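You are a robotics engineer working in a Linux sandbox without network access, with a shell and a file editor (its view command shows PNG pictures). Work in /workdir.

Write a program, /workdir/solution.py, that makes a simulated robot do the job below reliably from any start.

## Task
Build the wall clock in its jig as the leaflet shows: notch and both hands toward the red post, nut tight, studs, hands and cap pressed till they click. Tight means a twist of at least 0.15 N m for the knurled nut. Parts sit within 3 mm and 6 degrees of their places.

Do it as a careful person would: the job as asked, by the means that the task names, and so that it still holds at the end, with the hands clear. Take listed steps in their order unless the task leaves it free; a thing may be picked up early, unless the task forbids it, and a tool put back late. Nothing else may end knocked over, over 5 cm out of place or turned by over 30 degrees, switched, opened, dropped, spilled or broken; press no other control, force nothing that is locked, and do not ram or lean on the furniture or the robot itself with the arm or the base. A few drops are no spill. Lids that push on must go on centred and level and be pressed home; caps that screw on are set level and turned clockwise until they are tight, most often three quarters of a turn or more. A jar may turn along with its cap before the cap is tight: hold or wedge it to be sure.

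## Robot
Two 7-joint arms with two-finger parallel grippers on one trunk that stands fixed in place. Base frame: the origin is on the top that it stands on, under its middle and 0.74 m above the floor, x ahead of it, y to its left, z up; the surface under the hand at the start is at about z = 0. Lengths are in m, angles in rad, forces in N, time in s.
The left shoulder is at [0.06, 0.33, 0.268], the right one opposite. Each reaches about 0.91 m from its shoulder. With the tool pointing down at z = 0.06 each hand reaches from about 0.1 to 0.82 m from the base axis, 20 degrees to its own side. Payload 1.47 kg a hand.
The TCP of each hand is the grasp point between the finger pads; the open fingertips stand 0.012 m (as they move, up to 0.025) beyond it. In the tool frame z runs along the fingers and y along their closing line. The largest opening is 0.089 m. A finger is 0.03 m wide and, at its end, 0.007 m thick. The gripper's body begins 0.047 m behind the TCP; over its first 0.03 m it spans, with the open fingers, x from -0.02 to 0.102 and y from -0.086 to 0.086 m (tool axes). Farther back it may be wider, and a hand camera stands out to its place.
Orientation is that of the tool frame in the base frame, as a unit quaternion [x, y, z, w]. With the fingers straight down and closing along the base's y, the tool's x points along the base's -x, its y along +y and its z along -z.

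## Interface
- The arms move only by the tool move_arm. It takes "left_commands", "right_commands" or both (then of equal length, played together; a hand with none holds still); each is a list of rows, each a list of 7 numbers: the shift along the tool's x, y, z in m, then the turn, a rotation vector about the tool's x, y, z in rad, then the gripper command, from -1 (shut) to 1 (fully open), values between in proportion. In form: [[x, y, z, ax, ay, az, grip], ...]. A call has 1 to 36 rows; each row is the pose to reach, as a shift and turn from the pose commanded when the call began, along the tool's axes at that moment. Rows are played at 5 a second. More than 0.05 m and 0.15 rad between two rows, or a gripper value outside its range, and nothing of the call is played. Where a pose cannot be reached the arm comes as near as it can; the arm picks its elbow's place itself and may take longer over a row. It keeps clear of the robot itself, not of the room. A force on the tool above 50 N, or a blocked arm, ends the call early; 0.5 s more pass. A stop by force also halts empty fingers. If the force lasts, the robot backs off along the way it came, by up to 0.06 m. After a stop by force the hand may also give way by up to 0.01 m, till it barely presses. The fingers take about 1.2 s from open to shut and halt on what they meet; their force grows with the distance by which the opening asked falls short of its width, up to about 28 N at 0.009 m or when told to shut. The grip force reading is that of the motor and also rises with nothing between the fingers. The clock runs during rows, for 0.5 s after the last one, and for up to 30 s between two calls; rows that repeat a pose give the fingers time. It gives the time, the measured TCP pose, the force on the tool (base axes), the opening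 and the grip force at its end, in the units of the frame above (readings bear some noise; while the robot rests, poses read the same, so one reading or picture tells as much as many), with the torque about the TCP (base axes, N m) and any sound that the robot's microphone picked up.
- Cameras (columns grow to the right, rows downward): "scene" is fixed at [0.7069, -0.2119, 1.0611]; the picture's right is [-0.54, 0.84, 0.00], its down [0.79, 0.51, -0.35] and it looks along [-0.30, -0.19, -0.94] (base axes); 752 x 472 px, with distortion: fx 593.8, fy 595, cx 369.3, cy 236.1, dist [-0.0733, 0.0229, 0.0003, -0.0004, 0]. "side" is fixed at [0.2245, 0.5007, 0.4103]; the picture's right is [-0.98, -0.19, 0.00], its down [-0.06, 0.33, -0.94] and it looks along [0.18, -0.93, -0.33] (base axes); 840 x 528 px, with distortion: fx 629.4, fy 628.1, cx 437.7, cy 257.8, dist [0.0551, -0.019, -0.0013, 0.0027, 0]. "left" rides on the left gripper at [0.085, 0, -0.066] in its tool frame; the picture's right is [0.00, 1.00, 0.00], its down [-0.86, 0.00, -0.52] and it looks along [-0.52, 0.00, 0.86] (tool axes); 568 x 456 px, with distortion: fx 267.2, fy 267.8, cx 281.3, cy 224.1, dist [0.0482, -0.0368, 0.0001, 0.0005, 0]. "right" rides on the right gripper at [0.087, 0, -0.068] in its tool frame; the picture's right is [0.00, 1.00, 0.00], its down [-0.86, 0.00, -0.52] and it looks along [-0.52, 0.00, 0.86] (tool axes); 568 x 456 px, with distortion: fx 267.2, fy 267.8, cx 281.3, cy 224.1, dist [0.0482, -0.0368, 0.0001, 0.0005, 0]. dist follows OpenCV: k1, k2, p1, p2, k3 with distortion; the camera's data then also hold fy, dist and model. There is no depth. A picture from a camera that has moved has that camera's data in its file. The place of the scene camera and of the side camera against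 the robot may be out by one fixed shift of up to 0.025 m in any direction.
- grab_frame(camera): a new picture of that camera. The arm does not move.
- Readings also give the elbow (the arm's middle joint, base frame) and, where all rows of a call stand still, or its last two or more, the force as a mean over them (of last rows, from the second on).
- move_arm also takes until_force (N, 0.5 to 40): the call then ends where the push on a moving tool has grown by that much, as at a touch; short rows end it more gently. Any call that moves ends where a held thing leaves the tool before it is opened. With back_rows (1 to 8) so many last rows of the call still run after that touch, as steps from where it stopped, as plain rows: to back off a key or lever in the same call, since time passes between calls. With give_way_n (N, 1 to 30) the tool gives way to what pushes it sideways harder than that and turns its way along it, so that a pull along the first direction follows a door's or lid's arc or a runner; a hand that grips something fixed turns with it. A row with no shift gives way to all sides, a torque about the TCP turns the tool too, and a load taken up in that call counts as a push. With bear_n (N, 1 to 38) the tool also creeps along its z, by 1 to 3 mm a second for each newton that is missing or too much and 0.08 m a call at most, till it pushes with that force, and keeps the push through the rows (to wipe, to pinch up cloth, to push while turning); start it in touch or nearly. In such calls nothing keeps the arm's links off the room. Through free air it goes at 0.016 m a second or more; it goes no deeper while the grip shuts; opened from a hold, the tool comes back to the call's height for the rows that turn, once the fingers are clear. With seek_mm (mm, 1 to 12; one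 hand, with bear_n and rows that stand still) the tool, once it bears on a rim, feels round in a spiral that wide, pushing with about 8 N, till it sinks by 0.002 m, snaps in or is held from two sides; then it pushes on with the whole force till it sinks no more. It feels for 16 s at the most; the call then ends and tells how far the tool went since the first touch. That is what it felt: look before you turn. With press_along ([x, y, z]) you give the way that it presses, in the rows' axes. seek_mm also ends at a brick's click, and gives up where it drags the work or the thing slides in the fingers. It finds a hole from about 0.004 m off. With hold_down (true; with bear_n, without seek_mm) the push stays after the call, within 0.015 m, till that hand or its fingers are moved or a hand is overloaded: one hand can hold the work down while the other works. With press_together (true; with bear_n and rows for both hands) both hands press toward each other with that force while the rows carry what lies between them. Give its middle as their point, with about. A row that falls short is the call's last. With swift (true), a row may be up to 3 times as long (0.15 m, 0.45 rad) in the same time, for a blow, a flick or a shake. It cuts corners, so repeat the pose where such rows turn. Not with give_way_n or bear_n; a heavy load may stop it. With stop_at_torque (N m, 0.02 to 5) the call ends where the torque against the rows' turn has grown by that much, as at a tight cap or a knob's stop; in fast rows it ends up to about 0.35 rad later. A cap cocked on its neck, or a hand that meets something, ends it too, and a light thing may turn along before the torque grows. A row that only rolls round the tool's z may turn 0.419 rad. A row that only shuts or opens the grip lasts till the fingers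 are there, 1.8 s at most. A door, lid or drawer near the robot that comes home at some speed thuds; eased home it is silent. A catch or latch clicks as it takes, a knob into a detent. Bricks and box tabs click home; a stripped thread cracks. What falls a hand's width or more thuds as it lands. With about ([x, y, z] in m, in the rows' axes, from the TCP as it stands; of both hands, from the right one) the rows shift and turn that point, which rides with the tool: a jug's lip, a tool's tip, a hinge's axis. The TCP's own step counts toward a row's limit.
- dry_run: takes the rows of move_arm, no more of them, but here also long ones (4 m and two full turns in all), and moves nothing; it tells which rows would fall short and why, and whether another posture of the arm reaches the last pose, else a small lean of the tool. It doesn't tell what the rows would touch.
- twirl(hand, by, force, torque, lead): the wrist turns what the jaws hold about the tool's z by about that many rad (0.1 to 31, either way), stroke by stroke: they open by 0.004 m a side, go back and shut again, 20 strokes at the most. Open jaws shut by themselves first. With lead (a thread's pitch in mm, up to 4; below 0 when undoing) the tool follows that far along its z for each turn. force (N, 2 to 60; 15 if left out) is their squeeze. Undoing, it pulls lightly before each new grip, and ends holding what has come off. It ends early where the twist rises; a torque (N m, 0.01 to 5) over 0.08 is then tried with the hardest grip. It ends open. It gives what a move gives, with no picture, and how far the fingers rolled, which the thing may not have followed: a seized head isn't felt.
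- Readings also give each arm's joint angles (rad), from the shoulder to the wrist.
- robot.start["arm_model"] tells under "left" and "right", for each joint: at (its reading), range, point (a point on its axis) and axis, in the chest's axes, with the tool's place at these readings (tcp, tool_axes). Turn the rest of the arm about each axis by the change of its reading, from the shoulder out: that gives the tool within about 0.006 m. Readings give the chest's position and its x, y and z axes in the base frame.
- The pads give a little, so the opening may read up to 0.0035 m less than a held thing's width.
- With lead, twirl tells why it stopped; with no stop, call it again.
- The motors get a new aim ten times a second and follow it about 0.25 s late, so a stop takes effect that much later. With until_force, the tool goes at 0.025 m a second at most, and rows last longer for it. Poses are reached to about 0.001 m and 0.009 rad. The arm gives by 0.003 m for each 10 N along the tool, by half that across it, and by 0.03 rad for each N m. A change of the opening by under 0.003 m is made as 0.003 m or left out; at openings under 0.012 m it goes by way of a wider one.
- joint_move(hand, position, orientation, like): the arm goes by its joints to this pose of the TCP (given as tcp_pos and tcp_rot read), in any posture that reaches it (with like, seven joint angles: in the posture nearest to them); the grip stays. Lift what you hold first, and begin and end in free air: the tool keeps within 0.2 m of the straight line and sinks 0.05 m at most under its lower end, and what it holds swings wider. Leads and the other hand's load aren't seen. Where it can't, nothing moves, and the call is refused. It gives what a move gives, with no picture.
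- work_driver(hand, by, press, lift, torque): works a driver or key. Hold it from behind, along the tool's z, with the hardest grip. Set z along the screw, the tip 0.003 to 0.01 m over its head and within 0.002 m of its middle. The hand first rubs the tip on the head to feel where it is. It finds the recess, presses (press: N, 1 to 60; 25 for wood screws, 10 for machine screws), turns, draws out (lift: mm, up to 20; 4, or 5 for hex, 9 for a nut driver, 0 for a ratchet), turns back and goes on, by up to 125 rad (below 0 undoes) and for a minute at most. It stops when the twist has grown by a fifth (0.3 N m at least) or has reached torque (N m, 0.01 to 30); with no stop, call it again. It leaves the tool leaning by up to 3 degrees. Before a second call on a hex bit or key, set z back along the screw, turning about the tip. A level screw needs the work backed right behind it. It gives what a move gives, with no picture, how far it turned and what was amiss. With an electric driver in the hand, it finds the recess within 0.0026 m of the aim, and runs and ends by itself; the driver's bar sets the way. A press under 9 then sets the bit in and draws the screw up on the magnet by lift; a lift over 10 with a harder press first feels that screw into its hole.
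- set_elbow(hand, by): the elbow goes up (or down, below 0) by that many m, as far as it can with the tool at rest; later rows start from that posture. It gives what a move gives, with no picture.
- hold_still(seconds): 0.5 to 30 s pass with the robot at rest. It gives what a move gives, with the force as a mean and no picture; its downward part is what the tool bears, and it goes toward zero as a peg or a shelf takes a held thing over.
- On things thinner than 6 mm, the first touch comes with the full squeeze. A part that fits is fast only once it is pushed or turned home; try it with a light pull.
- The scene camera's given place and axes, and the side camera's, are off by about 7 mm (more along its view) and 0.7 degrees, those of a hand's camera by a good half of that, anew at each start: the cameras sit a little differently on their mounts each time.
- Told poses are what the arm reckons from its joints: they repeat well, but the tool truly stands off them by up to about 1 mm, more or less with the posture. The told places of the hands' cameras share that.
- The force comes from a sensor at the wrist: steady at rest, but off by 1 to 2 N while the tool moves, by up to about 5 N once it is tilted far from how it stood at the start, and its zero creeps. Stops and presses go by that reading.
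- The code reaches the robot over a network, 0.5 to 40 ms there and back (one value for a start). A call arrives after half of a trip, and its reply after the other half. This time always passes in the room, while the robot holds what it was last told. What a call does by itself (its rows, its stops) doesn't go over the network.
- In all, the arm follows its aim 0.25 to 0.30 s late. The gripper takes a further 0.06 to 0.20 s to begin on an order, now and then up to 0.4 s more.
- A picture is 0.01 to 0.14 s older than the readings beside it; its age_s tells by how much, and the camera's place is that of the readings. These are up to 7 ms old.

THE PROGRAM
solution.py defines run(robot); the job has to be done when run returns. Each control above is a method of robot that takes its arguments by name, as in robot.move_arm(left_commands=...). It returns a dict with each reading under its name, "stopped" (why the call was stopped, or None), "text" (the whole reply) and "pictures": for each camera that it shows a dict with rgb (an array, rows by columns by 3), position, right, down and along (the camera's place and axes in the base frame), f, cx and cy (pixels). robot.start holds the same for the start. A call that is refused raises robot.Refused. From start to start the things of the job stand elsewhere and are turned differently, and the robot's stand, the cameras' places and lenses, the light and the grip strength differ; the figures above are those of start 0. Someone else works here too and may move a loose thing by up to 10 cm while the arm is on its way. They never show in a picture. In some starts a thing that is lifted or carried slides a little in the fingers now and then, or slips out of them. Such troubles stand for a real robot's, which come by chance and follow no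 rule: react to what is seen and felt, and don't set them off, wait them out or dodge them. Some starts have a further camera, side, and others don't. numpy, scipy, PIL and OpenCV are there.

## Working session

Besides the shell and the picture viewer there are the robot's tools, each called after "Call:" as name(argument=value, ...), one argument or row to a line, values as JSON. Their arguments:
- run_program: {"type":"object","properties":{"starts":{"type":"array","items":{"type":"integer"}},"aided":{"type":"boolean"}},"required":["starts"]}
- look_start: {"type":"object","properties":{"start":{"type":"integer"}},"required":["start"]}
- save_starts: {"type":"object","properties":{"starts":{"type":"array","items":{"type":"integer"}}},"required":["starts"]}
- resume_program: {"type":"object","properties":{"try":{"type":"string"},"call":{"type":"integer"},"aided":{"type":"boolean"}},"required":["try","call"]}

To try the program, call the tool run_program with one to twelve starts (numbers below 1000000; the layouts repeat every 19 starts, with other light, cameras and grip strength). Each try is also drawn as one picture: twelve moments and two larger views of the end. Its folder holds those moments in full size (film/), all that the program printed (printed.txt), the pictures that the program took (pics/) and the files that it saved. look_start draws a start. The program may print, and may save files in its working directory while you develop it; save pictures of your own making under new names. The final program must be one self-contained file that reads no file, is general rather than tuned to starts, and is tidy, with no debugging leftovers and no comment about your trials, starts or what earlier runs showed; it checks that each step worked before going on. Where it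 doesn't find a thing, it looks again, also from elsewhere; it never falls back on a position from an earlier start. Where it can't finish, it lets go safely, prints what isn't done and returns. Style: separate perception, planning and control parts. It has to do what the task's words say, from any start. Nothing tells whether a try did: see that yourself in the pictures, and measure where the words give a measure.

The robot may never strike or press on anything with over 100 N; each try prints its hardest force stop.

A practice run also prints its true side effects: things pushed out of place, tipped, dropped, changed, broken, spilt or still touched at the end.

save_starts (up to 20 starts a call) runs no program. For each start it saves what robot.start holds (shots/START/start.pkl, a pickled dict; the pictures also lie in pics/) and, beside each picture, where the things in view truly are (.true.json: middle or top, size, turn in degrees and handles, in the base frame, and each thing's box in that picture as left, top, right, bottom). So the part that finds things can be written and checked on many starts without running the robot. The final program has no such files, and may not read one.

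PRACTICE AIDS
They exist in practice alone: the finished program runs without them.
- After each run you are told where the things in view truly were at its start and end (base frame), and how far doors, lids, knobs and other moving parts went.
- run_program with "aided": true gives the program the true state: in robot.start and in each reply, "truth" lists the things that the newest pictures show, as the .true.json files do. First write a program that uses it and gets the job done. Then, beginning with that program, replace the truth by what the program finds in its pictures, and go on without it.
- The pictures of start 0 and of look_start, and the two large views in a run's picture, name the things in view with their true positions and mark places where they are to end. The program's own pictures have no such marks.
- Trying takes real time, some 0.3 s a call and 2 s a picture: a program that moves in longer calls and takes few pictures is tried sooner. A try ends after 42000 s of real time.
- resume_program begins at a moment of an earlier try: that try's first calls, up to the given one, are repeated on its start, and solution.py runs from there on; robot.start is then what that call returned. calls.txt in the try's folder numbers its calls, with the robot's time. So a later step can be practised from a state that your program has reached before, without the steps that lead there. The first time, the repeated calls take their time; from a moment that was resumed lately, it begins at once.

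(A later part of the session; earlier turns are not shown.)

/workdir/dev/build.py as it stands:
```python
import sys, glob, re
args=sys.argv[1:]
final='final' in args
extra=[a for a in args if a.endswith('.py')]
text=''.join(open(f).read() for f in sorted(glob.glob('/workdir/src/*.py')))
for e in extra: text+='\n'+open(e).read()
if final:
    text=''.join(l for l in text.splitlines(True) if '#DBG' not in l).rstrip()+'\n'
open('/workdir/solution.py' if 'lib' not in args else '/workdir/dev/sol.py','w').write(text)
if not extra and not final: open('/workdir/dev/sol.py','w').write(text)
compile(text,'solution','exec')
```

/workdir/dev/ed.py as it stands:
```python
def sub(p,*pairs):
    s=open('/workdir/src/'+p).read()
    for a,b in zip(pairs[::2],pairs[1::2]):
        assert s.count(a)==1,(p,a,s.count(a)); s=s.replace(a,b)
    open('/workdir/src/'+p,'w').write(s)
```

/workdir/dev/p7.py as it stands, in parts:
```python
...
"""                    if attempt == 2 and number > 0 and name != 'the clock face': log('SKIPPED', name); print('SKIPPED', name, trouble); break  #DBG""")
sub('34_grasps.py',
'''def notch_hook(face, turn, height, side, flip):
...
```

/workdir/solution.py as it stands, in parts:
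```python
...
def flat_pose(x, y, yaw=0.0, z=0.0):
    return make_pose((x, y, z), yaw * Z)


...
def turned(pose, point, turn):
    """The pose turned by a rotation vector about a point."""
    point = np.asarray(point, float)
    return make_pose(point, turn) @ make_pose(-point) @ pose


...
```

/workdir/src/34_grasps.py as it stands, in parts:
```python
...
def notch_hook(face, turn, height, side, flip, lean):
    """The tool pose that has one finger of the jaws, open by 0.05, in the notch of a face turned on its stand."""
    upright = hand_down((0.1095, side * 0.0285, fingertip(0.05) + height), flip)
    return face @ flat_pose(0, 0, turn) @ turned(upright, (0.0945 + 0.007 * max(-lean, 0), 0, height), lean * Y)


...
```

```bash
cd /workdir && cat src/45_rig.py src/47_scout.py
```

```text
class Rig:
    """The working arm with its camera and its load, moving among the things on the bench."""

    SIGHTING_OFFSETS = [(-0.05, 0, 0), (-0.03, 0.04, 0), (-0.03, -0.04, 0), (0, 0.045, 0), (0, -0.045, 0), (0, 0, -0.01)]

    def __init__(self, arm, bench):
        self.arm, self.bench = arm, bench
        self.mount = np.eye(4)
        self.load = None
        self.dropped = None  # what has slipped out, and where
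        self.snaps_at_take = 0

    @property
    def load_pose(self):
        return self.arm.pose @ self.load.held

    @property
    def has_taken(self):
        """Whether the last grasp has lifted its thing, even if that has since slipped out."""
        return self.load is not None or self.dropped is not None

    def balls(self, opening=None):
        balls = gripper_balls(self.arm.opening if opening is None else opening)
        return balls if self.load is None else np.r_[balls, self.load.balls()]

    def rate(self, chains, margin=0.004, opening=None, solids=None):
        """For each chain of poses, the cost of passing it, and the postures along it."""
        solids = self.bench.obstacles() if solids is None else solids
        if not len(chains):
            return np.zeros(0), []
        rated = self.arm.planner.postures(chains, self.balls(opening), solids, self.arm.posture, margin, 0.1 if self.load else 0.03)
        return np.array([cost for cost, _ in rated]), [postures for _, postures in rated]

    def travel(self, posture, pose, roam):
        """Goes through free air to a pose, in this posture, and tells whether it got there."""
        arm = self.arm
        for _ in range(2):
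            route = arm.planner.path(arm.posture, posture, self.balls(), self.bench.obstacles(), bool(self.load), roam)
            if route is None:
                log('no path', roam)  #DBG
                return False
            arrived = arm.follow(route, pose)
            self.check_load()
            if arm.reply["stopped"]:
                self.bench.surprises.append(Ball(arm.pose[:3, 3] + 0.05 * unit((pose - arm.pose)[:3, 3]), 0.03))
                raise Trouble("the arm ran into something")
            if arrived:
                return True
        return False

    def go(self, chains, margin=0.004, bias=0.0, opening=None, solids=None, roam=True):
        """Goes to the start of the best chain of poses that the arm can pass, and tells which it is, or None.

        It makes a detour only if it can't get to any of the best in a plain way."""
        costs, postures = self.rate(chains, margin, opening, solids)
        best = list(np.argsort(costs + bias)[:min(4, np.isfinite(costs).sum())])
        for roaming, index in list(itertools.product(sorted({False, roam}), best)):
            if index in best and self.travel(postures[index][0], chains[index][0], roaming):
                if len(chains[index]) == 1 or self.arm.can_pass(chains[index][1:]):
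                    return index
                best.remove(index)
        log('NO WAY', len(chains), np.isfinite(costs).sum())  #DBG
        return None

    def reach(self, chains, place_name, **options):
        index = self.go(chains, **options)
        if index is None:
            raise Trouble(f"the arm found no way to {place_name}")
        return index

    def rise(self, height):
        """Lifts the tool until the fingertips stand at least at this height."""
        missing = height - lowest_corner(self.arm.aim)
        if missing > 0.002:
            self.arm.shift(missing * Z, stride=0.02)

    # Looking

    def view(self, name='v'):
        self.arm.wait(0.5)
        view = View(self.arm.picture(), self.mount, self.arm.pose, self.arm.opening)
        _snap(self, name)  #DBG
        return view

    def arm_solids(self):
        """The whole arm as it stands, for the pictures of a fixed camera."""
        centres, radii = self.arm.kinematics.balls(self.arm.posture, gripper_balls(self.arm.opening)[-23:])
        return self.arm.planner.own_base + self.bench.other_arm + [Ball(*ball) for ball in zip(centres[0], radii)]

    def screens(self, but=None):
        """What may hide a thing from the hand camera."""
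        return self.bench.room()[1:4] + self.bench.things(but) + self.bench.other_arm + self.arm.planner.own_base

    def look_at(self, target, distance, azimuths=ALL_ROUND, elevations=(1.3,), name='v'):
        """A view of a target from one of these directions, earlier elevations preferred, or None."""
        screens = [solid for solid in self.screens() if solid.distance(target) > 0.0045]
        for farther, lower in ((0.0, 0.0), (0.05, 0.2), (0.1, 0.2)):
            options = [(viewpoint(target, distance + farther, azimuth, elevation - lower), 0.4 * rank)
                       for rank, elevation in enumerate(elevations) for azimuth in azimuths]
            options = [option for option in options if not hidden(screens, place(option[0], CAMERA_PLACE), target[None], 0.004)[0]]
            if self.go([[pose] for pose, _ in options], 0.008, np.array([bias for _, bias in options])) is not None:
                return self.view(name)
        return None

    def look_twice(self, target, distance, elevations, name='v'):
        """Views of a target from two sides, as far as the arm gets there."""
        first = self.look_at(target, distance, ALL_ROUND, elevations, name)
        if first is None:
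            return []
        second = self.look_at(target, distance, other_sides(first, target), elevations, name)
        return [first] if second is None else [first, second]

    # Taking and setting down

    def approach(self, grasps, but, margin, bias=0.0):
        """Brings the open hand over the best of the grasps. Gives that grasp and two views of the part, or None."""
        solids = self.bench.obstacles(but)
        costs = np.array([grasp.cost for grasp in grasps]) + bias
        for opening in {grasp.width + grasp.gap for grasp in grasps}:
            group = [index for index, grasp in enumerate(grasps) if grasp.width + grasp.gap == opening]
            costs[group] += self.rate([grasps[index].chain() for index in group], margin, opening, solids)[0]
        for index in np.argsort(costs)[:min(3, np.isfinite(costs).sum())]:
            grasp = grasps[index]
            self.arm.set_opening(grasp.width + grasp.gap)
            chains = [[grasp.back(0.025 + 0.03 * share) @ make_pose(share * np.array(offset)) for share in (1, 0.8, 0.6, 0.4, 0.2)]
                      + grasp.chain() for offset in self.SIGHTING_OFFSETS]
            if self.go(chains, margin, 0.3 * np.arange(len(chains)), grasp.width + grasp.gap, solids) is not None:
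                aside = self.view('aside')
                if not self.arm.move(grasp.back(0.025), until_force=6):
                    raise Trouble("the hand met something on its way to a part")
                return grasp, [aside, self.view('hover')]
        return None

    def take(self, grasp, thing, pose, squeeze=0.0):
        """Lowers the hand into a grasp, shuts it to the opening `squeeze` and lifts the thing that lies at the pose."""
        arm, way, surface = self.arm, grasp.way, grasp.spare is not None
        arm.settle(grasp.back(0.015), -0.005 * way, 0.0004)
        touched = arm.touch((0.02 if surface else 0.015) * way, 2.5 if surface else 4, 0.002)
        short = (grasp.tool[:3, 3] - arm.pose[:3, 3]) @ way
        log('  take: touched', touched, 'short', mm(short))  #DBG
        if short > 0.0025:
            arm.move(grasp.back(0.04))
            raise Trouble(f"the fingers met something above the {thing.name}")
        if surface and (grasp.spare or not touched):
            arm.shift(-(grasp.spare if touched else 0.005) * way)
        for _ in range(3):
            arm.set_opening(squeeze)
            if not arm.reply["stopped"]:
                break
            arm.set_opening(grasp.width + grasp.gap)
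        arm.wait(0.5)
        origin, caught = arm.pose, -0.0035 < arm.opening - grasp.width < 0.0025
        if caught:
            arm.lost_load = False
            self.load, self.snaps_at_take = Load(thing, squared(inverse(origin) @ pose), arm.opening, origin), arm.snaps
            log('  held', mm((inverse(origin) @ pose)[:3, 3]), mm(arm.opening))  #DBG
        else:
            arm.set_opening(grasp.width + grasp.gap)
        arm.move(grasp.back(0.035), stride=0.012)
        if not caught:
            raise Trouble(f"the fingers missed the {thing.name}")
        self.check_load()

    def check_load(self):
        """Raises Trouble if what the hand held has left it."""
        if self.load is not None and (self.arm.opening < self.load.width - 0.0017 or self.arm.lost_load):
            self.dropped, self.load, self.arm.lost_load = (self.load.thing, self.load_pose[:3, 3]), None, False
            raise Trouble(f"the {self.dropped[0].name} slipped out of the fingers")

    def release(self, gap=0.008):
        width, self.load = self.load.width, None
        self.arm.set_opening(width + gap)
        self.arm.lost_load = False

    def set_down(self, tools, solids=None, bias=0.0):
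        """Puts the load down with the tool at the best of these poses, and tells where it then lies."""
        chains = [[tool @ make_pose(-0.04 * Z), shifted(tool, 0.006 * Z)] for tool in tools]
        tool = tools[self.reach(chains, "a place to set its load down", margin=0.0, bias=bias, solids=solids)]
        self.arm.move(shifted(tool, 0.008 * Z), until_force=5)
        self.arm.touch(-0.011 * Z, 2.5)
        self.check_load()
        pose = self.load_pose
        self.release()
        self.arm.move(self.arm.aim @ make_pose(-0.04 * Z))
        return pose

    # Fitting

    def insert(self, seat, search, start, force=2.5, seek=False, tries=9):
        """Lowers the load from the height `start` to its seat, trying offsets until it has passed all barriers."""
        arm, offset = self.arm, np.zeros(3)
        for _ in range(tries):
            above = seat @ flat_pose(*offset, start - seat[2, 3])
            arm.settle(above @ inverse(self.load.held), 0.004 * Z, about=self.load.held[:3, 3])
            self.check_load()
            landed = inverse(seat) @ self.load_pose
            for _ in range(3):
                touched = arm.touch((seat[2, 3] - 0.002 - self.load_pose[2, 3]) * Z, force)
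                height = self.load_pose[2, 3]
                if not touched or height < seat[2, 3] + 0.008 or search.explains(height):
                    break
            log('  insert', self.load.thing.name, 'offset', mm(landed[:2, 3]), round(np.degrees(yaw_of(landed)), 2), 'stop', mm(height), touched)  #DBG
            if seek and not search.is_through(height):
                arm.seek()
                log('  seek', mm((inverse(seat) @ self.load_pose)[:2, 3]), mm(self.load_pose[2, 3]))  #DBG
            self.check_load()
            if search.is_through(self.load_pose[2, 3]):
                return
            if 'peek' in _LOG: _LOG['peek']('stopped')  #DBG
            offset = search.stopped((*landed[:2, 3], yaw_of(landed)), height)
            arm.shift((start - self.load_pose[2, 3]) * Z, stride=0.005)
        raise Trouble(f"the {self.load.thing.name} did not go on")

    def press_home(self, tools, opening, point, share):
        """Presses with the fingertips, which touch at each of these tool poses.

        The push acts on the line that lies by `share` of the way from the tool's axis to the point. Tells whether something clicked."""
        arm, snaps = self.arm, self.arm.snaps
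        arm.set_opening(opening)
        nearest = min(tools, key=lambda tool: np.linalg.norm(turn_of(inverse(tool) @ arm.aim)))
        step = inverse(nearest) @ arm.aim
        if np.linalg.norm(step[:2, 3]) > 0.005 or np.linalg.norm(turn_of(step)) > 0.3:
            chains = [[shifted(tool, 0.035 * Z), shifted(tool, 0.016 * Z)] for tool in tools]
            nearest = tools[self.reach(chains, "a part that is to be pressed", margin=0.001)]
        arm.settle(shifted(nearest, 0.014 * Z), 0.005 * Z, 0.0004)
        unloaded = arm.wrench
        for _ in range(2):
            touched = arm.touch((nearest[2, 3] - 0.004 - arm.aim[2, 3]) * Z, 2.5)
            if not touched or arm.pose[2, 3] < nearest[2, 3] + 0.003:
                break
        log('  press from', mm(arm.pose[:3, 3] - nearest[:3, 3]), touched)  #DBG
        if touched:
            arm.press(unloaded, 0.006, share * place(inverse(nearest), point)[1])
        arm.move(shifted(nearest, 0.03 * Z))
        return arm.snaps > snaps


class Scout:
    """Takes the hand camera where it is needed to find and measure things, and enters them on the bench's map."""

    def __init__(self, rig):
        self.rig, self.bench = rig, rig.bench
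        self.missing = [STUD_BODY] * 4 + [NUT_BODY, CAP_BODY]  # loose parts that have yet to be found
        self.scene_mount, self.scene_quality = None, 0.45

    def calibrate(self):
        """Measures the jig and, with it, how the hand camera sits on its mount. Gives the views that it took."""
        rig, bench, views = self.rig, self.bench, []
        overview = rig.look_at(place(bench.jig, (0.02, 0, 0.11)), 0.24, elevations=(1.4, 1.2), name='over')
        if overview is not None:
            turns = np.radians(np.arange(-15, 16, 1.5))
            bench.jig = search([overview], JIG_MARKS, (-0.07, -0.07), (0.07, 0.07), turns, bench.jig, 0.003)[0][1]
        first = yaw_of(rig.arm.pose)
        for quarter in range(4):
            azimuths = first + quarter * np.pi / 2 + np.array([0.0, -0.3, 0.3])
            target = place(bench.jig, (0.012, 0.012, 0.068)) + (0.045 - 0.03 * quarter) * heading(azimuths[0] + np.pi / 2)
            views.append(rig.look_at(target, 0.19, azimuths, (1.3, 1.05) if quarter % 2 else (0.95, 1.2), name='jig'))
        views = [view for view in views if view is not None]
        if len(views) >= 3:
            guess = best_turn(views, jig_outline(), bench.jig, np.radians(np.arange(-21, 22, 3)), 27, jig_solids)
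            if self.adopt_calibration(*calibrate(views, guess)):
                return views
        raise Trouble("the jig could not be measured")

    def adopt_calibration(self, mount, jig, support):
        log('calib', mm(mount[:3, 3]), np.degrees(turn_of(mount)), mm(jig[:3, 3]), np.degrees(yaw_of(jig)), support)  #DBG
        if support > 0.7:
            self.rig.mount, self.bench.jig, self.bench.shaft = mount, jig, jig
        return support > 0.7

    def survey(self, views=(), low=Bench.AREA_LOW, high=Bench.AREA_HIGH, sweep=0):
        """Adds views from above until the open spots of a part of the work area have been seen twice.

        Each later sweep looks from other sides and from lower down."""
        bench, rig, views = self.bench, self.rig, list(views)
        solids = rig.screens() + ([leaflet_solid(bench.jig @ flat_pose(0.25, 0))] if bench.leaflet is None else [])
        spots = bench.surface(0.025, low, high).reshape(-1, 3) + 0.012 * Z
        spots = spots[distance_to(solids, spots) > 0.005]
        targets = [np.linspace(start + 0.13, end - 0.13, int((end - start) / 0.18) + 1) for start, end in zip(low, high)]
        poses = [viewpoint(place(bench.jig, target), 0.3 - 0.04 * min(sweep, 1), azimuth + 0.4 * sweep, (1.4, 1.05, 0.8)[sweep % 3])
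                 for azimuth in np.arange(6) * np.pi / 3 for target in lattice(*targets, 0.0)]
        poses = [pose for pose, cost in zip(poses, rig.rate([[pose] for pose in poses], 0.015)[0]) if cost < 1.8]

        def covered(view):
            return view.sees(spots, solids, 0.004) & (np.linalg.norm(spots - view.eye, axis=1) < 0.42)

        example = views[0] if views else rig.view()
        covers = [covered(example.moved_to(pose)) for pose in poses]
        seen = sum(covered(view) * 1 for view in views) + np.zeros(len(spots))
        for _ in range(10):
            gains = np.array([np.mean(cover * np.select([seen == 0, seen == 1], [1.0, 0.4])) for cover in covers])
            if gains.max(initial=0) < 0.02:
                break
            picks = np.argsort(-gains)[:8]
            index = rig.go([[poses[pick]] for pick in picks], 0.015, -4 * gains[picks] / gains.max(), roam=False)
            if index is not None:
                views.append(rig.view('survey'))
                seen += covers[picks[index]]
                log('survey', gains[picks[index]], np.mean(seen == 0), np.mean(seen == 1))  #DBG
            for pick in sorted(picks if index is None else picks[[index]], reverse=True):
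                del poses[pick], covers[pick]
        return views

    def take_stock(self, views):
        """Finds the leaflet, the parts board, the face and the loose parts."""
        bench = self.bench
        for sweep in range(3):
            views = self.survey(views if sweep == 0 else (), sweep=sweep)
            if sweep == 0 and not self.adopt_calibration(*calibrate(views, bench.jig, (4, 0))):
                views = [view.remounted(self.rig.mount) for view in views]
            if bench.leaflet is None:
                leaflet, support = find_leaflet(views, bench.jig, jig_solids(bench.jig))
                log('leaflet', mm(place(inverse(bench.jig), leaflet[:3, 3])), support)  #DBG
                bench.leaflet = leaflet if support > 0.3 else None
            if bench.board is None:
                self.enter_board(views)
            if bench.face is None:
                self.enter_face(views)
            if bench.board is not None and bench.face is not None:
                self.enter_items(views)
                if not self.missing or sweep > 0:
                    return
        raise Trouble("the parts board or the clock face was not found")

    def enter_board(self, views):
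        bench = self.bench
        board, support = find_board(views, bench.jig, Bench.AREA_LOW, Bench.AREA_HIGH, jig_solids(bench.jig))
        log('board', mm(place(inverse(bench.jig), board[:3, 3])), support)  #DBG
        if support > 0.45:
            bench.board = board
            bench.waiting = {part: board @ flat_pose(*part.slot, RIDGE_TOP) for part in bench.waiting or BOARD_PARTS}

    def enter_face(self, views):
        bench = self.bench
        face, support = find_face(views, bench.jig, Bench.AREA_LOW, Bench.AREA_HIGH, jig_solids(bench.jig))
        log('face', mm(place(inverse(bench.jig), face[:3, 3])), np.degrees(yaw_of(inverse(bench.jig) @ face)), support)  #DBG
        if support > 0.55:
            bench.face = face
            bench.stand = face[:2, 3] if bench.stand is None else bench.stand

    def enter_items(self, views, low=Bench.AREA_LOW, high=Bench.AREA_HIGH):
        for item in find_items(views, self.bench.surface(0.002, low, high), self.rig.screens(), self.missing, self.bench.loose):
            self.bench.loose.append(item)
            self.missing.remove(item.body)
        log('missing', [body.name for body in self.missing])  #DBG

    def look_for(self, body, near=None):
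        """Searches for a loose part, first round the point where it was last seen and then everywhere."""
        areas = [(Bench.AREA_LOW, Bench.AREA_HIGH, sweep) for sweep in range(3)]
        if near is not None:
            middle = place(inverse(self.bench.jig), near)[:2]
            areas = [(middle - 0.135, middle + 0.135, sweep) for sweep in range(2)] + areas
        count = self.missing.count(body)
        for low, high, sweep in areas:
            self.enter_items(self.survey((), low, high, sweep), low, high)
            if self.missing.count(body) < count:
                return
        raise Trouble(f"a {body.name} was not found")

    def lose(self, item):
        self.bench.loose.remove(item)
        self.missing.append(item.body)

    def inspect(self, item):
        """Measures a loose part from close by and tells whether it is still there."""
        views = self.rig.look_twice(item.centre, 0.15, (1.1, 1.35, 0.8), name='inspect')
        if not views:
            return True
        level = self.bench.level_under(item)
        pose, mismatch = locate_body(views, item.body, item.centre, level, self.rig.screens() + self.bench.neighbours(item), item.pose)
        log('inspect', item.body.name, len(views), mm(place(pose, item.body.middle) - item.centre), pose[:3, 2], mismatch)  #DBG
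        _tell(self.rig, item.body, pose)  #DBG
        if mismatch < MISMATCH_LIMIT:
            item.pose = pose
        return mismatch < MISMATCH_LIMIT

    def measure_face(self):
        """Measures the face on its stand from close by; if it is not where it was, searches for it."""
        bench = self.bench
        for sweep in range(3):
            views = self.rig.look_twice(bench.face[:3, 3] + 0.006 * Z, 0.21, (1.3, 1.1), name='face')
            solids = self.rig.screens(bench.face)
            disc, _ = best_fit(views, disc_outline(), [bench.face], (0.01, 0.01, 0.001, 1e-6, 1e-6, 1e-6), solids)
            face, support = fit_face(views, turn_to_notch(views, disc, solids), solids)
            log('face', mm(place(inverse(bench.jig), face[:3, 3])), np.degrees(turn_of(inverse(bench.jig) @ face)), support)  #DBG
            _tell(self.rig, 'face', face)  #DBG
            if support > 0.6:
                bench.face = flat_pose(*face[:2, 3], yaw_of(face), face[2, 3])
                return
            self.enter_face(self.survey(sweep=sweep))
        raise Trouble("the clock face was not found on its stand")

    def measure_dial(self, views):
        """Measures the face in the jig and tells the share of its edges that was found."""
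        bench = self.bench
        guess = shifted(bench.face_seat, FACE_THICKNESS * Z) if bench.dial is None else bench.dial
        solids = bench.fittings + jig_solids(bench.jig)[3:5] + ([Ball(self.rig.load_pose[:3, 3], 0.013)] if self.rig.load else [])
        dial, support = fit_face(views, guess, solids, (0.002, 0.002, 0.002, 0.005, 0.005, 0.01), 4)
        log('dial', mm(place(inverse(bench.jig), dial[:3, 3])), np.degrees(turn_of(inverse(bench.jig) @ dial)), support)  #DBG
        return dial, support

    def sight_shaft(self, stack):
        """Measures the shaft, on which the parts stand as high as `stack`, and gives the views that it took."""
        bench = self.bench
        views = self.rig.look_twice(bench.shaft[:3, 3] + (SHAFT_TIP + 0.003) * Z, 0.135, (1.0, 1.2, 0.85), name='shaft')
        if stack < SHAFT_TIP - 0.008:
            shaft, support = locate_shaft(views, bench.shaft, stack, [])
            log('shaft', mm(place(inverse(bench.jig), shaft[:3, 3])), support, len(views))  #DBG
            if support > 0.5 and len(views) == 2 and np.linalg.norm((shaft - bench.jig)[:2, 3]) < 0.003:
                bench.shaft = flat_pose(*shaft[:2, 3], yaw_of(bench.jig))
        return views

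    def measure_seated(self, part):
        """How a part on the shaft lies relative to its seat, and the share of its edges that was found."""
        views, seat = self.sight_shaft(part.seat + part.height + 0.001), self.bench.seat(part)
        spreads = (0.001, 0.001, 0.002, 1e-6, *((0.05, 0.08) if part.blade else (1e-6, 1e-6)))
        pose, support = fit_outline(views, part_outline(part), seat, jig_solids(self.bench.shaft)[3:4], spreads, 4)
        log('seated', part.name, mm(place(inverse(seat), pose[:3, 3])), np.degrees(turn_of(inverse(seat) @ pose)), support)  #DBG
        _tell(self.rig, part, seat)  #DBG
        return inverse(seat) @ pose, support

    def align_scene_camera(self):
        """Corrects the fixed camera's place by the jig, if it now sees the jig better than before."""
        view, jig = View(self.rig.arm.picture("scene")), self.bench.jig
        _snap(self.rig, 'scene')  #DBG
        solids = jig_solids(jig) + self.rig.arm_solids()
        seen, support = fit_outline([view], jig_outline(), jig, solids, (0.02, 0.02, 0.015, 1e-6, 1e-6, 0.015), 24)
        quality = support * np.mean(view.sees(place(jig, ring(0.06, POST_TOP)), self.rig.arm_solids()))
        log('scene', mm((seen - jig)[:3, 3]), np.degrees(yaw_of(inverse(jig) @ seen)), support, quality)  #DBG
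        if quality > self.scene_quality:
            self.scene_mount, self.scene_quality = inverse(view.told) @ jig @ inverse(seen) @ view.told, quality

    def sight_held_face(self):
        """Corrects the face's pose in the fingers if the fixed camera shows that it has slid."""
        rig = self.rig
        if self.scene_mount is None:
            return
        rig.arm.wait(0.5)
        view, expected = View(rig.arm.picture("scene"), self.scene_mount), rig.load_pose @ make_pose(FACE_THICKNESS * Z)
        _snap(self.rig, 'heldface')  #DBG
        face, support = fit_face([view], expected, rig.arm_solids(), (0.005, 0.005, 1e-6, 1e-6, 1e-6, 0.05), 6)
        slide = inverse(expected) @ face
        log('held face', mm(slide[:3, 3]), np.degrees(yaw_of(slide)), support, 'at', mm(place(inverse(self.bench.jig), face[:3, 3])))  #DBG
        _tell(self.rig, 'face', expected)  #DBG
        if support > 0.6 and np.linalg.norm(slide[:2, 3]) + 0.1 * abs(yaw_of(slide)) > 0.002:
            rig.load.held = rig.load.held @ slide

    def sight_held_hand(self):
        """Corrects the turn of a clock hand in the fingers, and tells whether its blade showed clearly."""
        rig, view = self.rig, self.rig.view('held')
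        part, expected, spreads = rig.load.thing, rig.load_pose, (0.002, 0.0005, 0.001, 0.01, 0.03, 0.03)
        fits = [fit_outline([view], part_outline(part), expected @ flat_pose(0, 0, turn), (), spreads, 3, margin=0.0)
                for turn in np.radians(np.arange(-15, 16, 3))]
        pose, support = max(fits, key=lambda fit: fit[1])
        log('in hand', part.name, np.degrees(turn_of(inverse(expected) @ pose)), np.round([fit[1] for fit in fits], 2))  #DBG
        _tell(rig, part, expected)  #DBG
        clear = support > max(0.6, min(fit[1] for fit in fits) + 0.15)
        if clear:
            rig.load.held = rig.load.held @ flat_pose(0, 0, yaw_of(inverse(expected) @ pose))
        return clear

    def sees_stud(self, index):
        """Whether a stud stands in this hole; where one view leaves doubt, it looks again from another side."""
        head, pose = Body("head", STUD_BODY.pieces[:1]), shifted(self.bench.hole(index), 0.001 * Z)
        azimuths, seen = ALL_ROUND, False
        for _ in range(3):
            view = self.rig.look_at(place(pose, head.middle), 0.14, azimuths, (1.1, 1.3), name='stud')
            if view is None:
                break
            patch = Patch(view, head, place(pose, head.middle), [])
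            if patch.usable:
                fitted, mismatch = fit_body([patch], head, pose, (0.0003, 0.0003, 0.0005, 0.02, 0.02))
                log('stud', index, mm((fitted - pose)[:3, 3]), mismatch)  #DBG
                _tell(self.rig, STUD_BODY, pose)  #DBG
                if mismatch < 0.15 and np.linalg.norm((fitted - pose)[:3, 3]) < 0.0035:
                    return True
                seen = True
            azimuths = other_sides(view, pose[:3, 3])
        return not seen
```

```bash
cd /workdir && cat src/40_control.py src/60_debug.py dev/sum.sh
```

```text
# ======================================================================================================================
# Control
# ======================================================================================================================

class Arm:
    """Moves one arm and keeps its latest readings."""

    HARDEST_PRESS = 45

    def __init__(self, robot, side):
        self.robot, self.side = robot, side
        self.reply = robot.start
        self.kinematics = Kinematics(robot.start, side)
        self.planner = Planner(self.kinematics)
        self.aim = self.pose
        self.grip = self.grip_for(self.opening)
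        self.snaps = 0  # how many have been heard
        self.lost_load = False

    @property
    def pose(self):
        return make_pose(self.reading("tcp_pos"), Rotation.from_quat(self.reading("tcp_rot")).as_matrix())

    @property
    def posture(self):
        return self.reading("joint angles")

    @property
    def opening(self):
        return float(self.reading("gripper_width"))

    @property
    def wrench(self):
        return np.r_[self.reading("wrist_force"), self.reading("wrist_torque")]

    def reading(self, name):
        return np.array(self.reply[f"{self.side}_{name}"], float)

    @staticmethod
    def grip_for(opening):
        return float(np.clip(2 * opening / FULL_OPENING - 1, -1, 1))

    def call(self, control, aim, **arguments):
        """Runs a control and keeps track of the commanded pose, from which the next rows count."""
        _LOG['calls'] += 1  #DBG
        self.reply = getattr(self.robot, control)(**arguments)
        _LOG['t'] = self.reply['t']  #DBG
        self.snaps += "snap" in str(self.reply.get("heard"))
        self.lost_load |= "left the tool" in str(self.reply["stopped"])
        miss = np.eye(4) if aim is None else inverse(aim) @ self.pose
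        off_course = np.linalg.norm(miss[:3, 3]) > 0.0016 or np.linalg.norm(turn_of(miss)) > 0.02
        self.aim = self.pose if aim is None or off_course else aim
        log('   ', control, {k: v for k, v in arguments.items() if 'commands' not in k and k not in ('position', 'orientation', 'like', 'hand')} or '', 'p', mm(self.pose[:3, 3]), 'OFF %s %.3f' % (mm(miss[:3, 3]), np.linalg.norm(turn_of(miss))) if off_course else '', 'F', self.wrench[:3], 'w', mm(self.opening), ' | '.join(l for l in self.reply['text'].split('\n') if not l.startswith(('t:', 'left_', 'right_', 'chest')) and 'joints allow' not in l))  #DBG
        if 'hook' in _LOG: _LOG['hook'](self)  #DBG
        return self.reply

    def rows(self, poses):
        steps = inverse(self.aim) @ np.array(poses)
        return {f"{self.side}_commands": [[*map(float, step[:3, 3]), *map(float, turn_of(step)), self.grip] for step in steps]}

    def play(self, poses, **options):
        """Passes the poses, one a row."""
        return self.call("move_arm", poses[-1], **self.rows(poses), **options)

    def can_pass(self, poses):
        """Whether the robot itself expects to get through these poses from where it stands."""
        _LOG['calls'] += 1  #DBG
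        text = self.robot.dry_run(**self.rows(poses))["text"]
        if "would fall short" in text: log('DRY', text[text.find('would fall'):][:200])  #DBG
        return "would fall short" not in text

    def line(self, target, stride=0.03, swing=0.12, about=(0, 0, 0)):
        """Poses that lead from the commanded pose to the target while the tool's point `about` goes straight."""
        start, end = self.aim @ make_pose(about), target @ make_pose(about)
        step = inverse(start) @ end
        shift, turn = step[:3, 3], turn_of(step)
        count = int(np.ceil(max(np.linalg.norm(shift) / stride, np.linalg.norm(turn) / swing, 1)))
        count = max(min(count, 34), int(np.linalg.norm(shift) / 0.04) + 1, int(np.linalg.norm(turn) / 0.13) + 1)
        return [start @ make_pose(shift * share, turn * share) @ make_pose(-np.array(about))
                for share in np.arange(1, count + 1) / count]

    def move(self, target, stride=0.03, swing=0.12, about=(0, 0, 0), rest=0, **options):
        """Goes straight to the target pose and tells whether it got there."""
        poses = self.line(target, stride, swing, about)
        reply = self.play(poses + poses[-1:] * rest, **options)
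        return not reply["stopped"] and np.linalg.norm(self.pose[:3, 3] - target[:3, 3]) < 0.003

    def shift(self, shift, **options):
        return self.move(shifted(self.aim, shift), **options)

    def settle(self, target, away, tolerance=0.00025, about=(0, 0, 0)):
        """Comes up to the target from `away` again and again until the tool's point `about` lands squarely on it."""
        axis, wanted = unit(away), place(target, about)
        aim = target
        for attempt in range(8):
            self.play(self.line(shifted(aim, away)) + [aim, aim])
            miss = place(self.pose, about) - wanted
            across = miss - axis * (miss @ axis)
            if np.linalg.norm(across) < tolerance * (1 + attempt / 6) or self.lost_load:
                break
            aim = shifted(aim, -across * (0.8 if np.linalg.norm(across) > 0.0006 else 0.35))
        return miss

    def touch(self, shift, force=3.0, stride=0.001):
        """Feels along the shift and tells whether it met something."""
        target = shifted(self.aim, shift)
        start = self.aim
        touched = bool(self.play(self.line(target, stride), until_force=force)["stopped"])
        if touched:
            way = unit(shift)
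            self.aim = shifted(start, way * ((self.pose[:3, 3] - start[:3, 3]) @ way))
        return touched

    def press(self, unloaded, depth, off_centre=0.0):
        """Bears down from a touch, step by step and without sideways load, until something snaps; then eases off.

        With `off_centre` the push is shared between the open fingers so that it acts that far along the tool's y."""
        start, snaps, load = self.aim, self.snaps, np.zeros(6)
        compliance = self.kinematics.compliance(self.posture)
        lever, hinge = start[:3, :3] @ (0, off_centre, fingertip(self.opening)), start[:3, 0]
        for _ in range(20):
            push = min(4.0, self.HARDEST_PRESS + 1 - load[2]) * Z - load[:3] * (0.7, 0.7, 0)
            imbalance = (load[3:] - np.cross(lever, load[:3])) @ hinge if off_centre else 0.0
            give = compliance @ np.r_[push, np.cross(lever, push) - imbalance * hinge]
            aim = shifted(turned(self.aim, self.aim[:3, 3], -give[3:]), -give[:3])
            reply = self.play([aim] * 3)
            load = self.wrench - unloaded
            log('  press', load, mm(self.pose[:3, 3] - start[:3, 3]), self.snaps > snaps, 'at', mm((load[3:] - np.cross(lever, load[:3])) @ hinge / max(load[2], 1)), 'turn', np.degrees(turn_of(inverse(start) @ self.pose)).round(2))  #DBG
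            if reply["stopped"]:
                break
            self.aim = aim
            if self.snaps > snaps or load[2] > self.HARDEST_PRESS or start[2, 3] - self.pose[2, 3] > depth:
                break
        self.move(start, stride=0.005, swing=0.01)

    def seek(self):
        """Lets the tool feel round for a hole on whose rim its load stands."""
        self.play([self.aim] * 3, bear_n=5, seek_mm=3, press_along=[*map(float, -self.aim[2, :3])])
        self.aim = self.pose

    def set_opening(self, opening):
        self.grip = self.grip_for(opening)
        self.play([self.aim])

    def wait(self, seconds=0.6):
        self.call("hold_still", self.aim, seconds=seconds)

    def follow(self, route, target):
        """Passes the postures of a route by joint moves and ends at the target pose; a refused leg is halved."""
        stops = []
        for first, last in zip(route, route[1:]):
            ends = self.kinematics.forward(np.linspace(first, last, 5))[:, :3, 3]
            length = np.linalg.norm(np.diff(ends, axis=0), axis=1).sum()
            sag = min(ends[0, 2], ends[-1, 2]) - ends[:, 2].min()
            count = int(max(length / 0.4, np.abs(last - first)[:6].max() / 1.3, min(sag / 0.02, 2))) + 1
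            stops += list(np.linspace(first, last, count + 1)[1:])
        for _ in range(len(stops) + 30):
            pose = self.kinematics.forward(stops[0])[0] if len(stops) > 1 else target
            try:
                self.call("joint_move", pose, hand=self.side, position=[*map(float, pose[:3, 3])],
                          orientation=[*map(float, Rotation.from_matrix(pose[:3, :3]).as_quat())],
                          like=[*map(float, stops[0])])
            except self.robot.Refused as refusal:
                log('refused', refusal, self.posture, stops[0])  #DBG
                if np.abs(stops[0] - self.posture).max() < 0.15:
                    return False
                stops.insert(0, (stops[0] + self.posture) / 2)
                continue
            stray = np.abs(self.posture - stops.pop(0)).max()
            if stray > 0.25: log('POSTURE differs', stray, self.posture)  #DBG
            if self.reply["stopped"] or (stops and stray > 0.6):
                return False
            if not stops:
                return True
        return False

    def picture(self, camera=None):
        camera = camera or self.side
        _LOG['calls'] += 1  #DBG
        self.grabbed = self.robot.grab_frame(camera=camera)  #DBG
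        return self.grabbed["pictures"][camera]  #DBG
        return self.robot.grab_frame(camera=camera)["pictures"][camera]


def _snap(rig, name):  #DBG
    a = rig.arm; r = a.grabbed; cam = next(iter(r['pictures'])); _LOG['truth'] = r.get('truth')  #DBG
    ld = rig.load  #DBG
    pickle.dump({'pic': dict(r['pictures'][cam]), 'tool': a.pose if cam == a.side else None, 'tool_': a.pose, 'w': a.opening, 'truth': r.get('truth'), 'q': a.posture, 'mount': rig.mount if cam == a.side else np.eye(4), 'jig': rig.bench.jig, 'shaft': rig.bench.shaft, 'load': ld and (ld.thing.name, ld.held)}, open('%04d_%s.pkl' % (_LOG['calls'], name), 'wb'))  #DBG
_NAMES = {'hanger': ('steel hanger', (.021, 0, .001)), 'rubber washer': ('rubber washer', (0, 0, .0015)), 'brass washer': ('brass washer', (0, 0, .001)), 'nut': ('knurled nut', (0, 0, .0045)), 'hour hand': ('short hour hand', (.018, 0, .0035)), 'minute hand': ('long minute hand', (.028, 0, .0035)), 'cap': ('white cap', (0, 0, .0055)), 'stud': ('hour stud', (0, 0, .002)), 'face': ('poured clock face', (0, 0, -.003)), 'clock face': ('poured clock face', (0, 0, .003))}  #DBG
def _tell(rig, thing, pose):  #DBG
    name, off = _NAMES[getattr(thing, 'name', thing)]; c = place(pose, off)  #DBG
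    ts = [t for t in _LOG.get('truth') or [] if t['name'] == name]  #DBG
    if not ts: return log('    TRUTH', name, 'not shown') if _LOG.get('truth') is not None else None  #DBG
    t = min(ts, key=lambda t: np.linalg.norm(t['centre'] - c)); d = np.array(t['centre']) - c  #DBG
    log('    TRUTH', name, 'minus expected: tool', mm(d @ rig.arm.pose[:3, :3]).round(1), 'jig', mm(d @ rig.bench.jig[:3, :3]).round(1), 'yaw', round(np.degrees(wrap(np.radians(t['yaw'] + 90) - yaw_of(pose)))), 'tilt', t['tilt'], round(np.degrees(np.arccos(np.clip(pose[2, 2], -1, 1)))), t['foot_top_z'])  #DBG
def _watch_over(job):  #DBG
    def hook(a):  #DBG
        if a is not job.arm: return  #DBG
        c, r = a.kinematics.balls(a.posture, np.zeros((0, 4))); b = job.bench; s = b.room() + b.things()  #DBG
        g = np.array([x.distance(c[0]) - r for x in s]); i, j = np.unravel_index(g.argmin(), g.shape)  #DBG
        if g.min() < 0.004: log('LINK CLOSE', mm(g.min()), 'solid', i, 'ball', j, a.posture)  #DBG
    def peek(name):  #DBG
        job.arm.picture('scene' if job.rig.load and job.rig.load.thing is FACE else None); _snap(job.rig, name)  #DBG
        if job.rig.load: _tell(job.rig, job.rig.load.thing, job.rig.load_pose)  #DBG
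    _LOG['hook'] = hook; _LOG['peek'] = peek  #DBG
def _save(job, number, name):  #DBG
    log('STEP', number, name)  #DBG
    names = {id(v): k for k, v in globals().items() if isinstance(v, (Part, Body)) or (isinstance(v, type) and v.__module__ == Job.__module__)}  #DBG
    names[id(job.robot)] = 'robot'  #DBG
    class P(pickle.Pickler):  #DBG
        def persistent_id(s, o): return names.get(id(o))  #DBG
    if job.arm is None: return  #DBG
    reply = job.arm.reply; job.arm.grabbed = None; job.arm.reply = {k: v for k, v in reply.items() if k != 'pictures'}  #DBG
    with open('state_%02d.pk' % number, 'wb') as f: P(f).dump((job, number, _LOG['calls']))  #DBG
def _restore(robot, path):  #DBG
    class U(pickle.Unpickler):  #DBG
        def persistent_load(s, k): return robot if k == 'robot' else globals()[k]  #DBG
    job, _LOG['from'], _LOG['calls'] = U(open(path, 'rb')).load(); _watch_over(job); job.arm.planner = Planner(job.arm.kinematics); job.bench.__dict__.setdefault('surprises', [])  #DBG
    job.__dict__.setdefault('faults', [])  #DBG
    return job  #DBG
def run(robot):  #DBG
    _watch(2400)  #DBG
    try:  #DBG
        job = _restore(robot, RESUME) if 'RESUME' in globals() else Job(robot)  #DBG
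        for shortfall in job.build(): print('Not done:', shortfall); log('NOT DONE', shortfall)  #DBG
        log('END'); job.arm.picture('scene'); _snap(job.rig, 'end')  #DBG
    except BaseException: log(traceback.format_exc()); print('EXC')  #DBG
#!/bin/bash
# sum.sh run... : troubles and key results
for r in "$@"; do r=${r#runs/}; echo "== $r $(tail -n 1 runs/$r/log.txt | cut -c1-40)"; grep -E "RAISED|SKIPPED|UNCL|DROPPED|NO WAY [1-9]|no path True|LINK CLOSE|POSTURE|DRY|Error|NOT DONE|WATCHDOG|heard: (thud|crack)" runs/$r/log.txt | sed -E 's/^\[([0-9]+) [0-9]+ [0-9]+\] */\1 /; s/ +/ /g; s/([0-9]\.[0-9]{3})[0-9]+/\1/g' | cut -c1-${W:-130}
echo -n "steps: "; grep STEP runs/$r/log.txt | sed -E 's/^\[([0-9]+) .*STEP ([0-9]+).*/\2:\1/' | tr '\n' ' '; echo
echo -n "snaps: "; grep -E "  press \[.* True at" runs/$r/log.txt | sed -E 's/.*press \[ *[-0-9.]+ +[-0-9.]+ +([-0-9.]+).*True at ([-0-9]+).*/\1(\2)/' | tr '\n' ' '; echo
echo -n "inserts: "; grep -E "  insert|  seek" runs/$r/log.txt | awk '{printf "%s ", ($4=="seek")? "S" : substr($5,1,2)}'; echo; done
```

```bash
cd /workdir/dev && cat > p8.py <<'EOF'
from ed import sub
sub('34_grasps.py', """    return face @ flat_pose(0, 0, turn) @ turned(upright, (0.0945 + 0.007 * max(-lean, 0), 0, height), lean * Y)
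""", """    return face @ flat_pose(0, 0, turn) @ flat_pose(0.007 * max(-lean, 0), 0) @ turned(upright, (0.0945, 0, height), lean * Y)
""")
EOF
cat ed.py; python3 p8.py; cd ..; python3 dev/build.py; wc solution.py; df -h /workdir | tail -1; du -sh runs
```

```text
def sub(p,*pairs):
    s=open('/workdir/src/'+p).read()
    for a,b in zip(pairs[::2],pairs[1::2]):
        assert s.count(a)==1,(p,a,s.count(a)); s=s.replace(a,b)
    open('/workdir/src/'+p,'w').write(s)
  2890  17967 154641 solution.py
/dev/vda        252G  6.3G   75G   8% /
4.8G	runs
```

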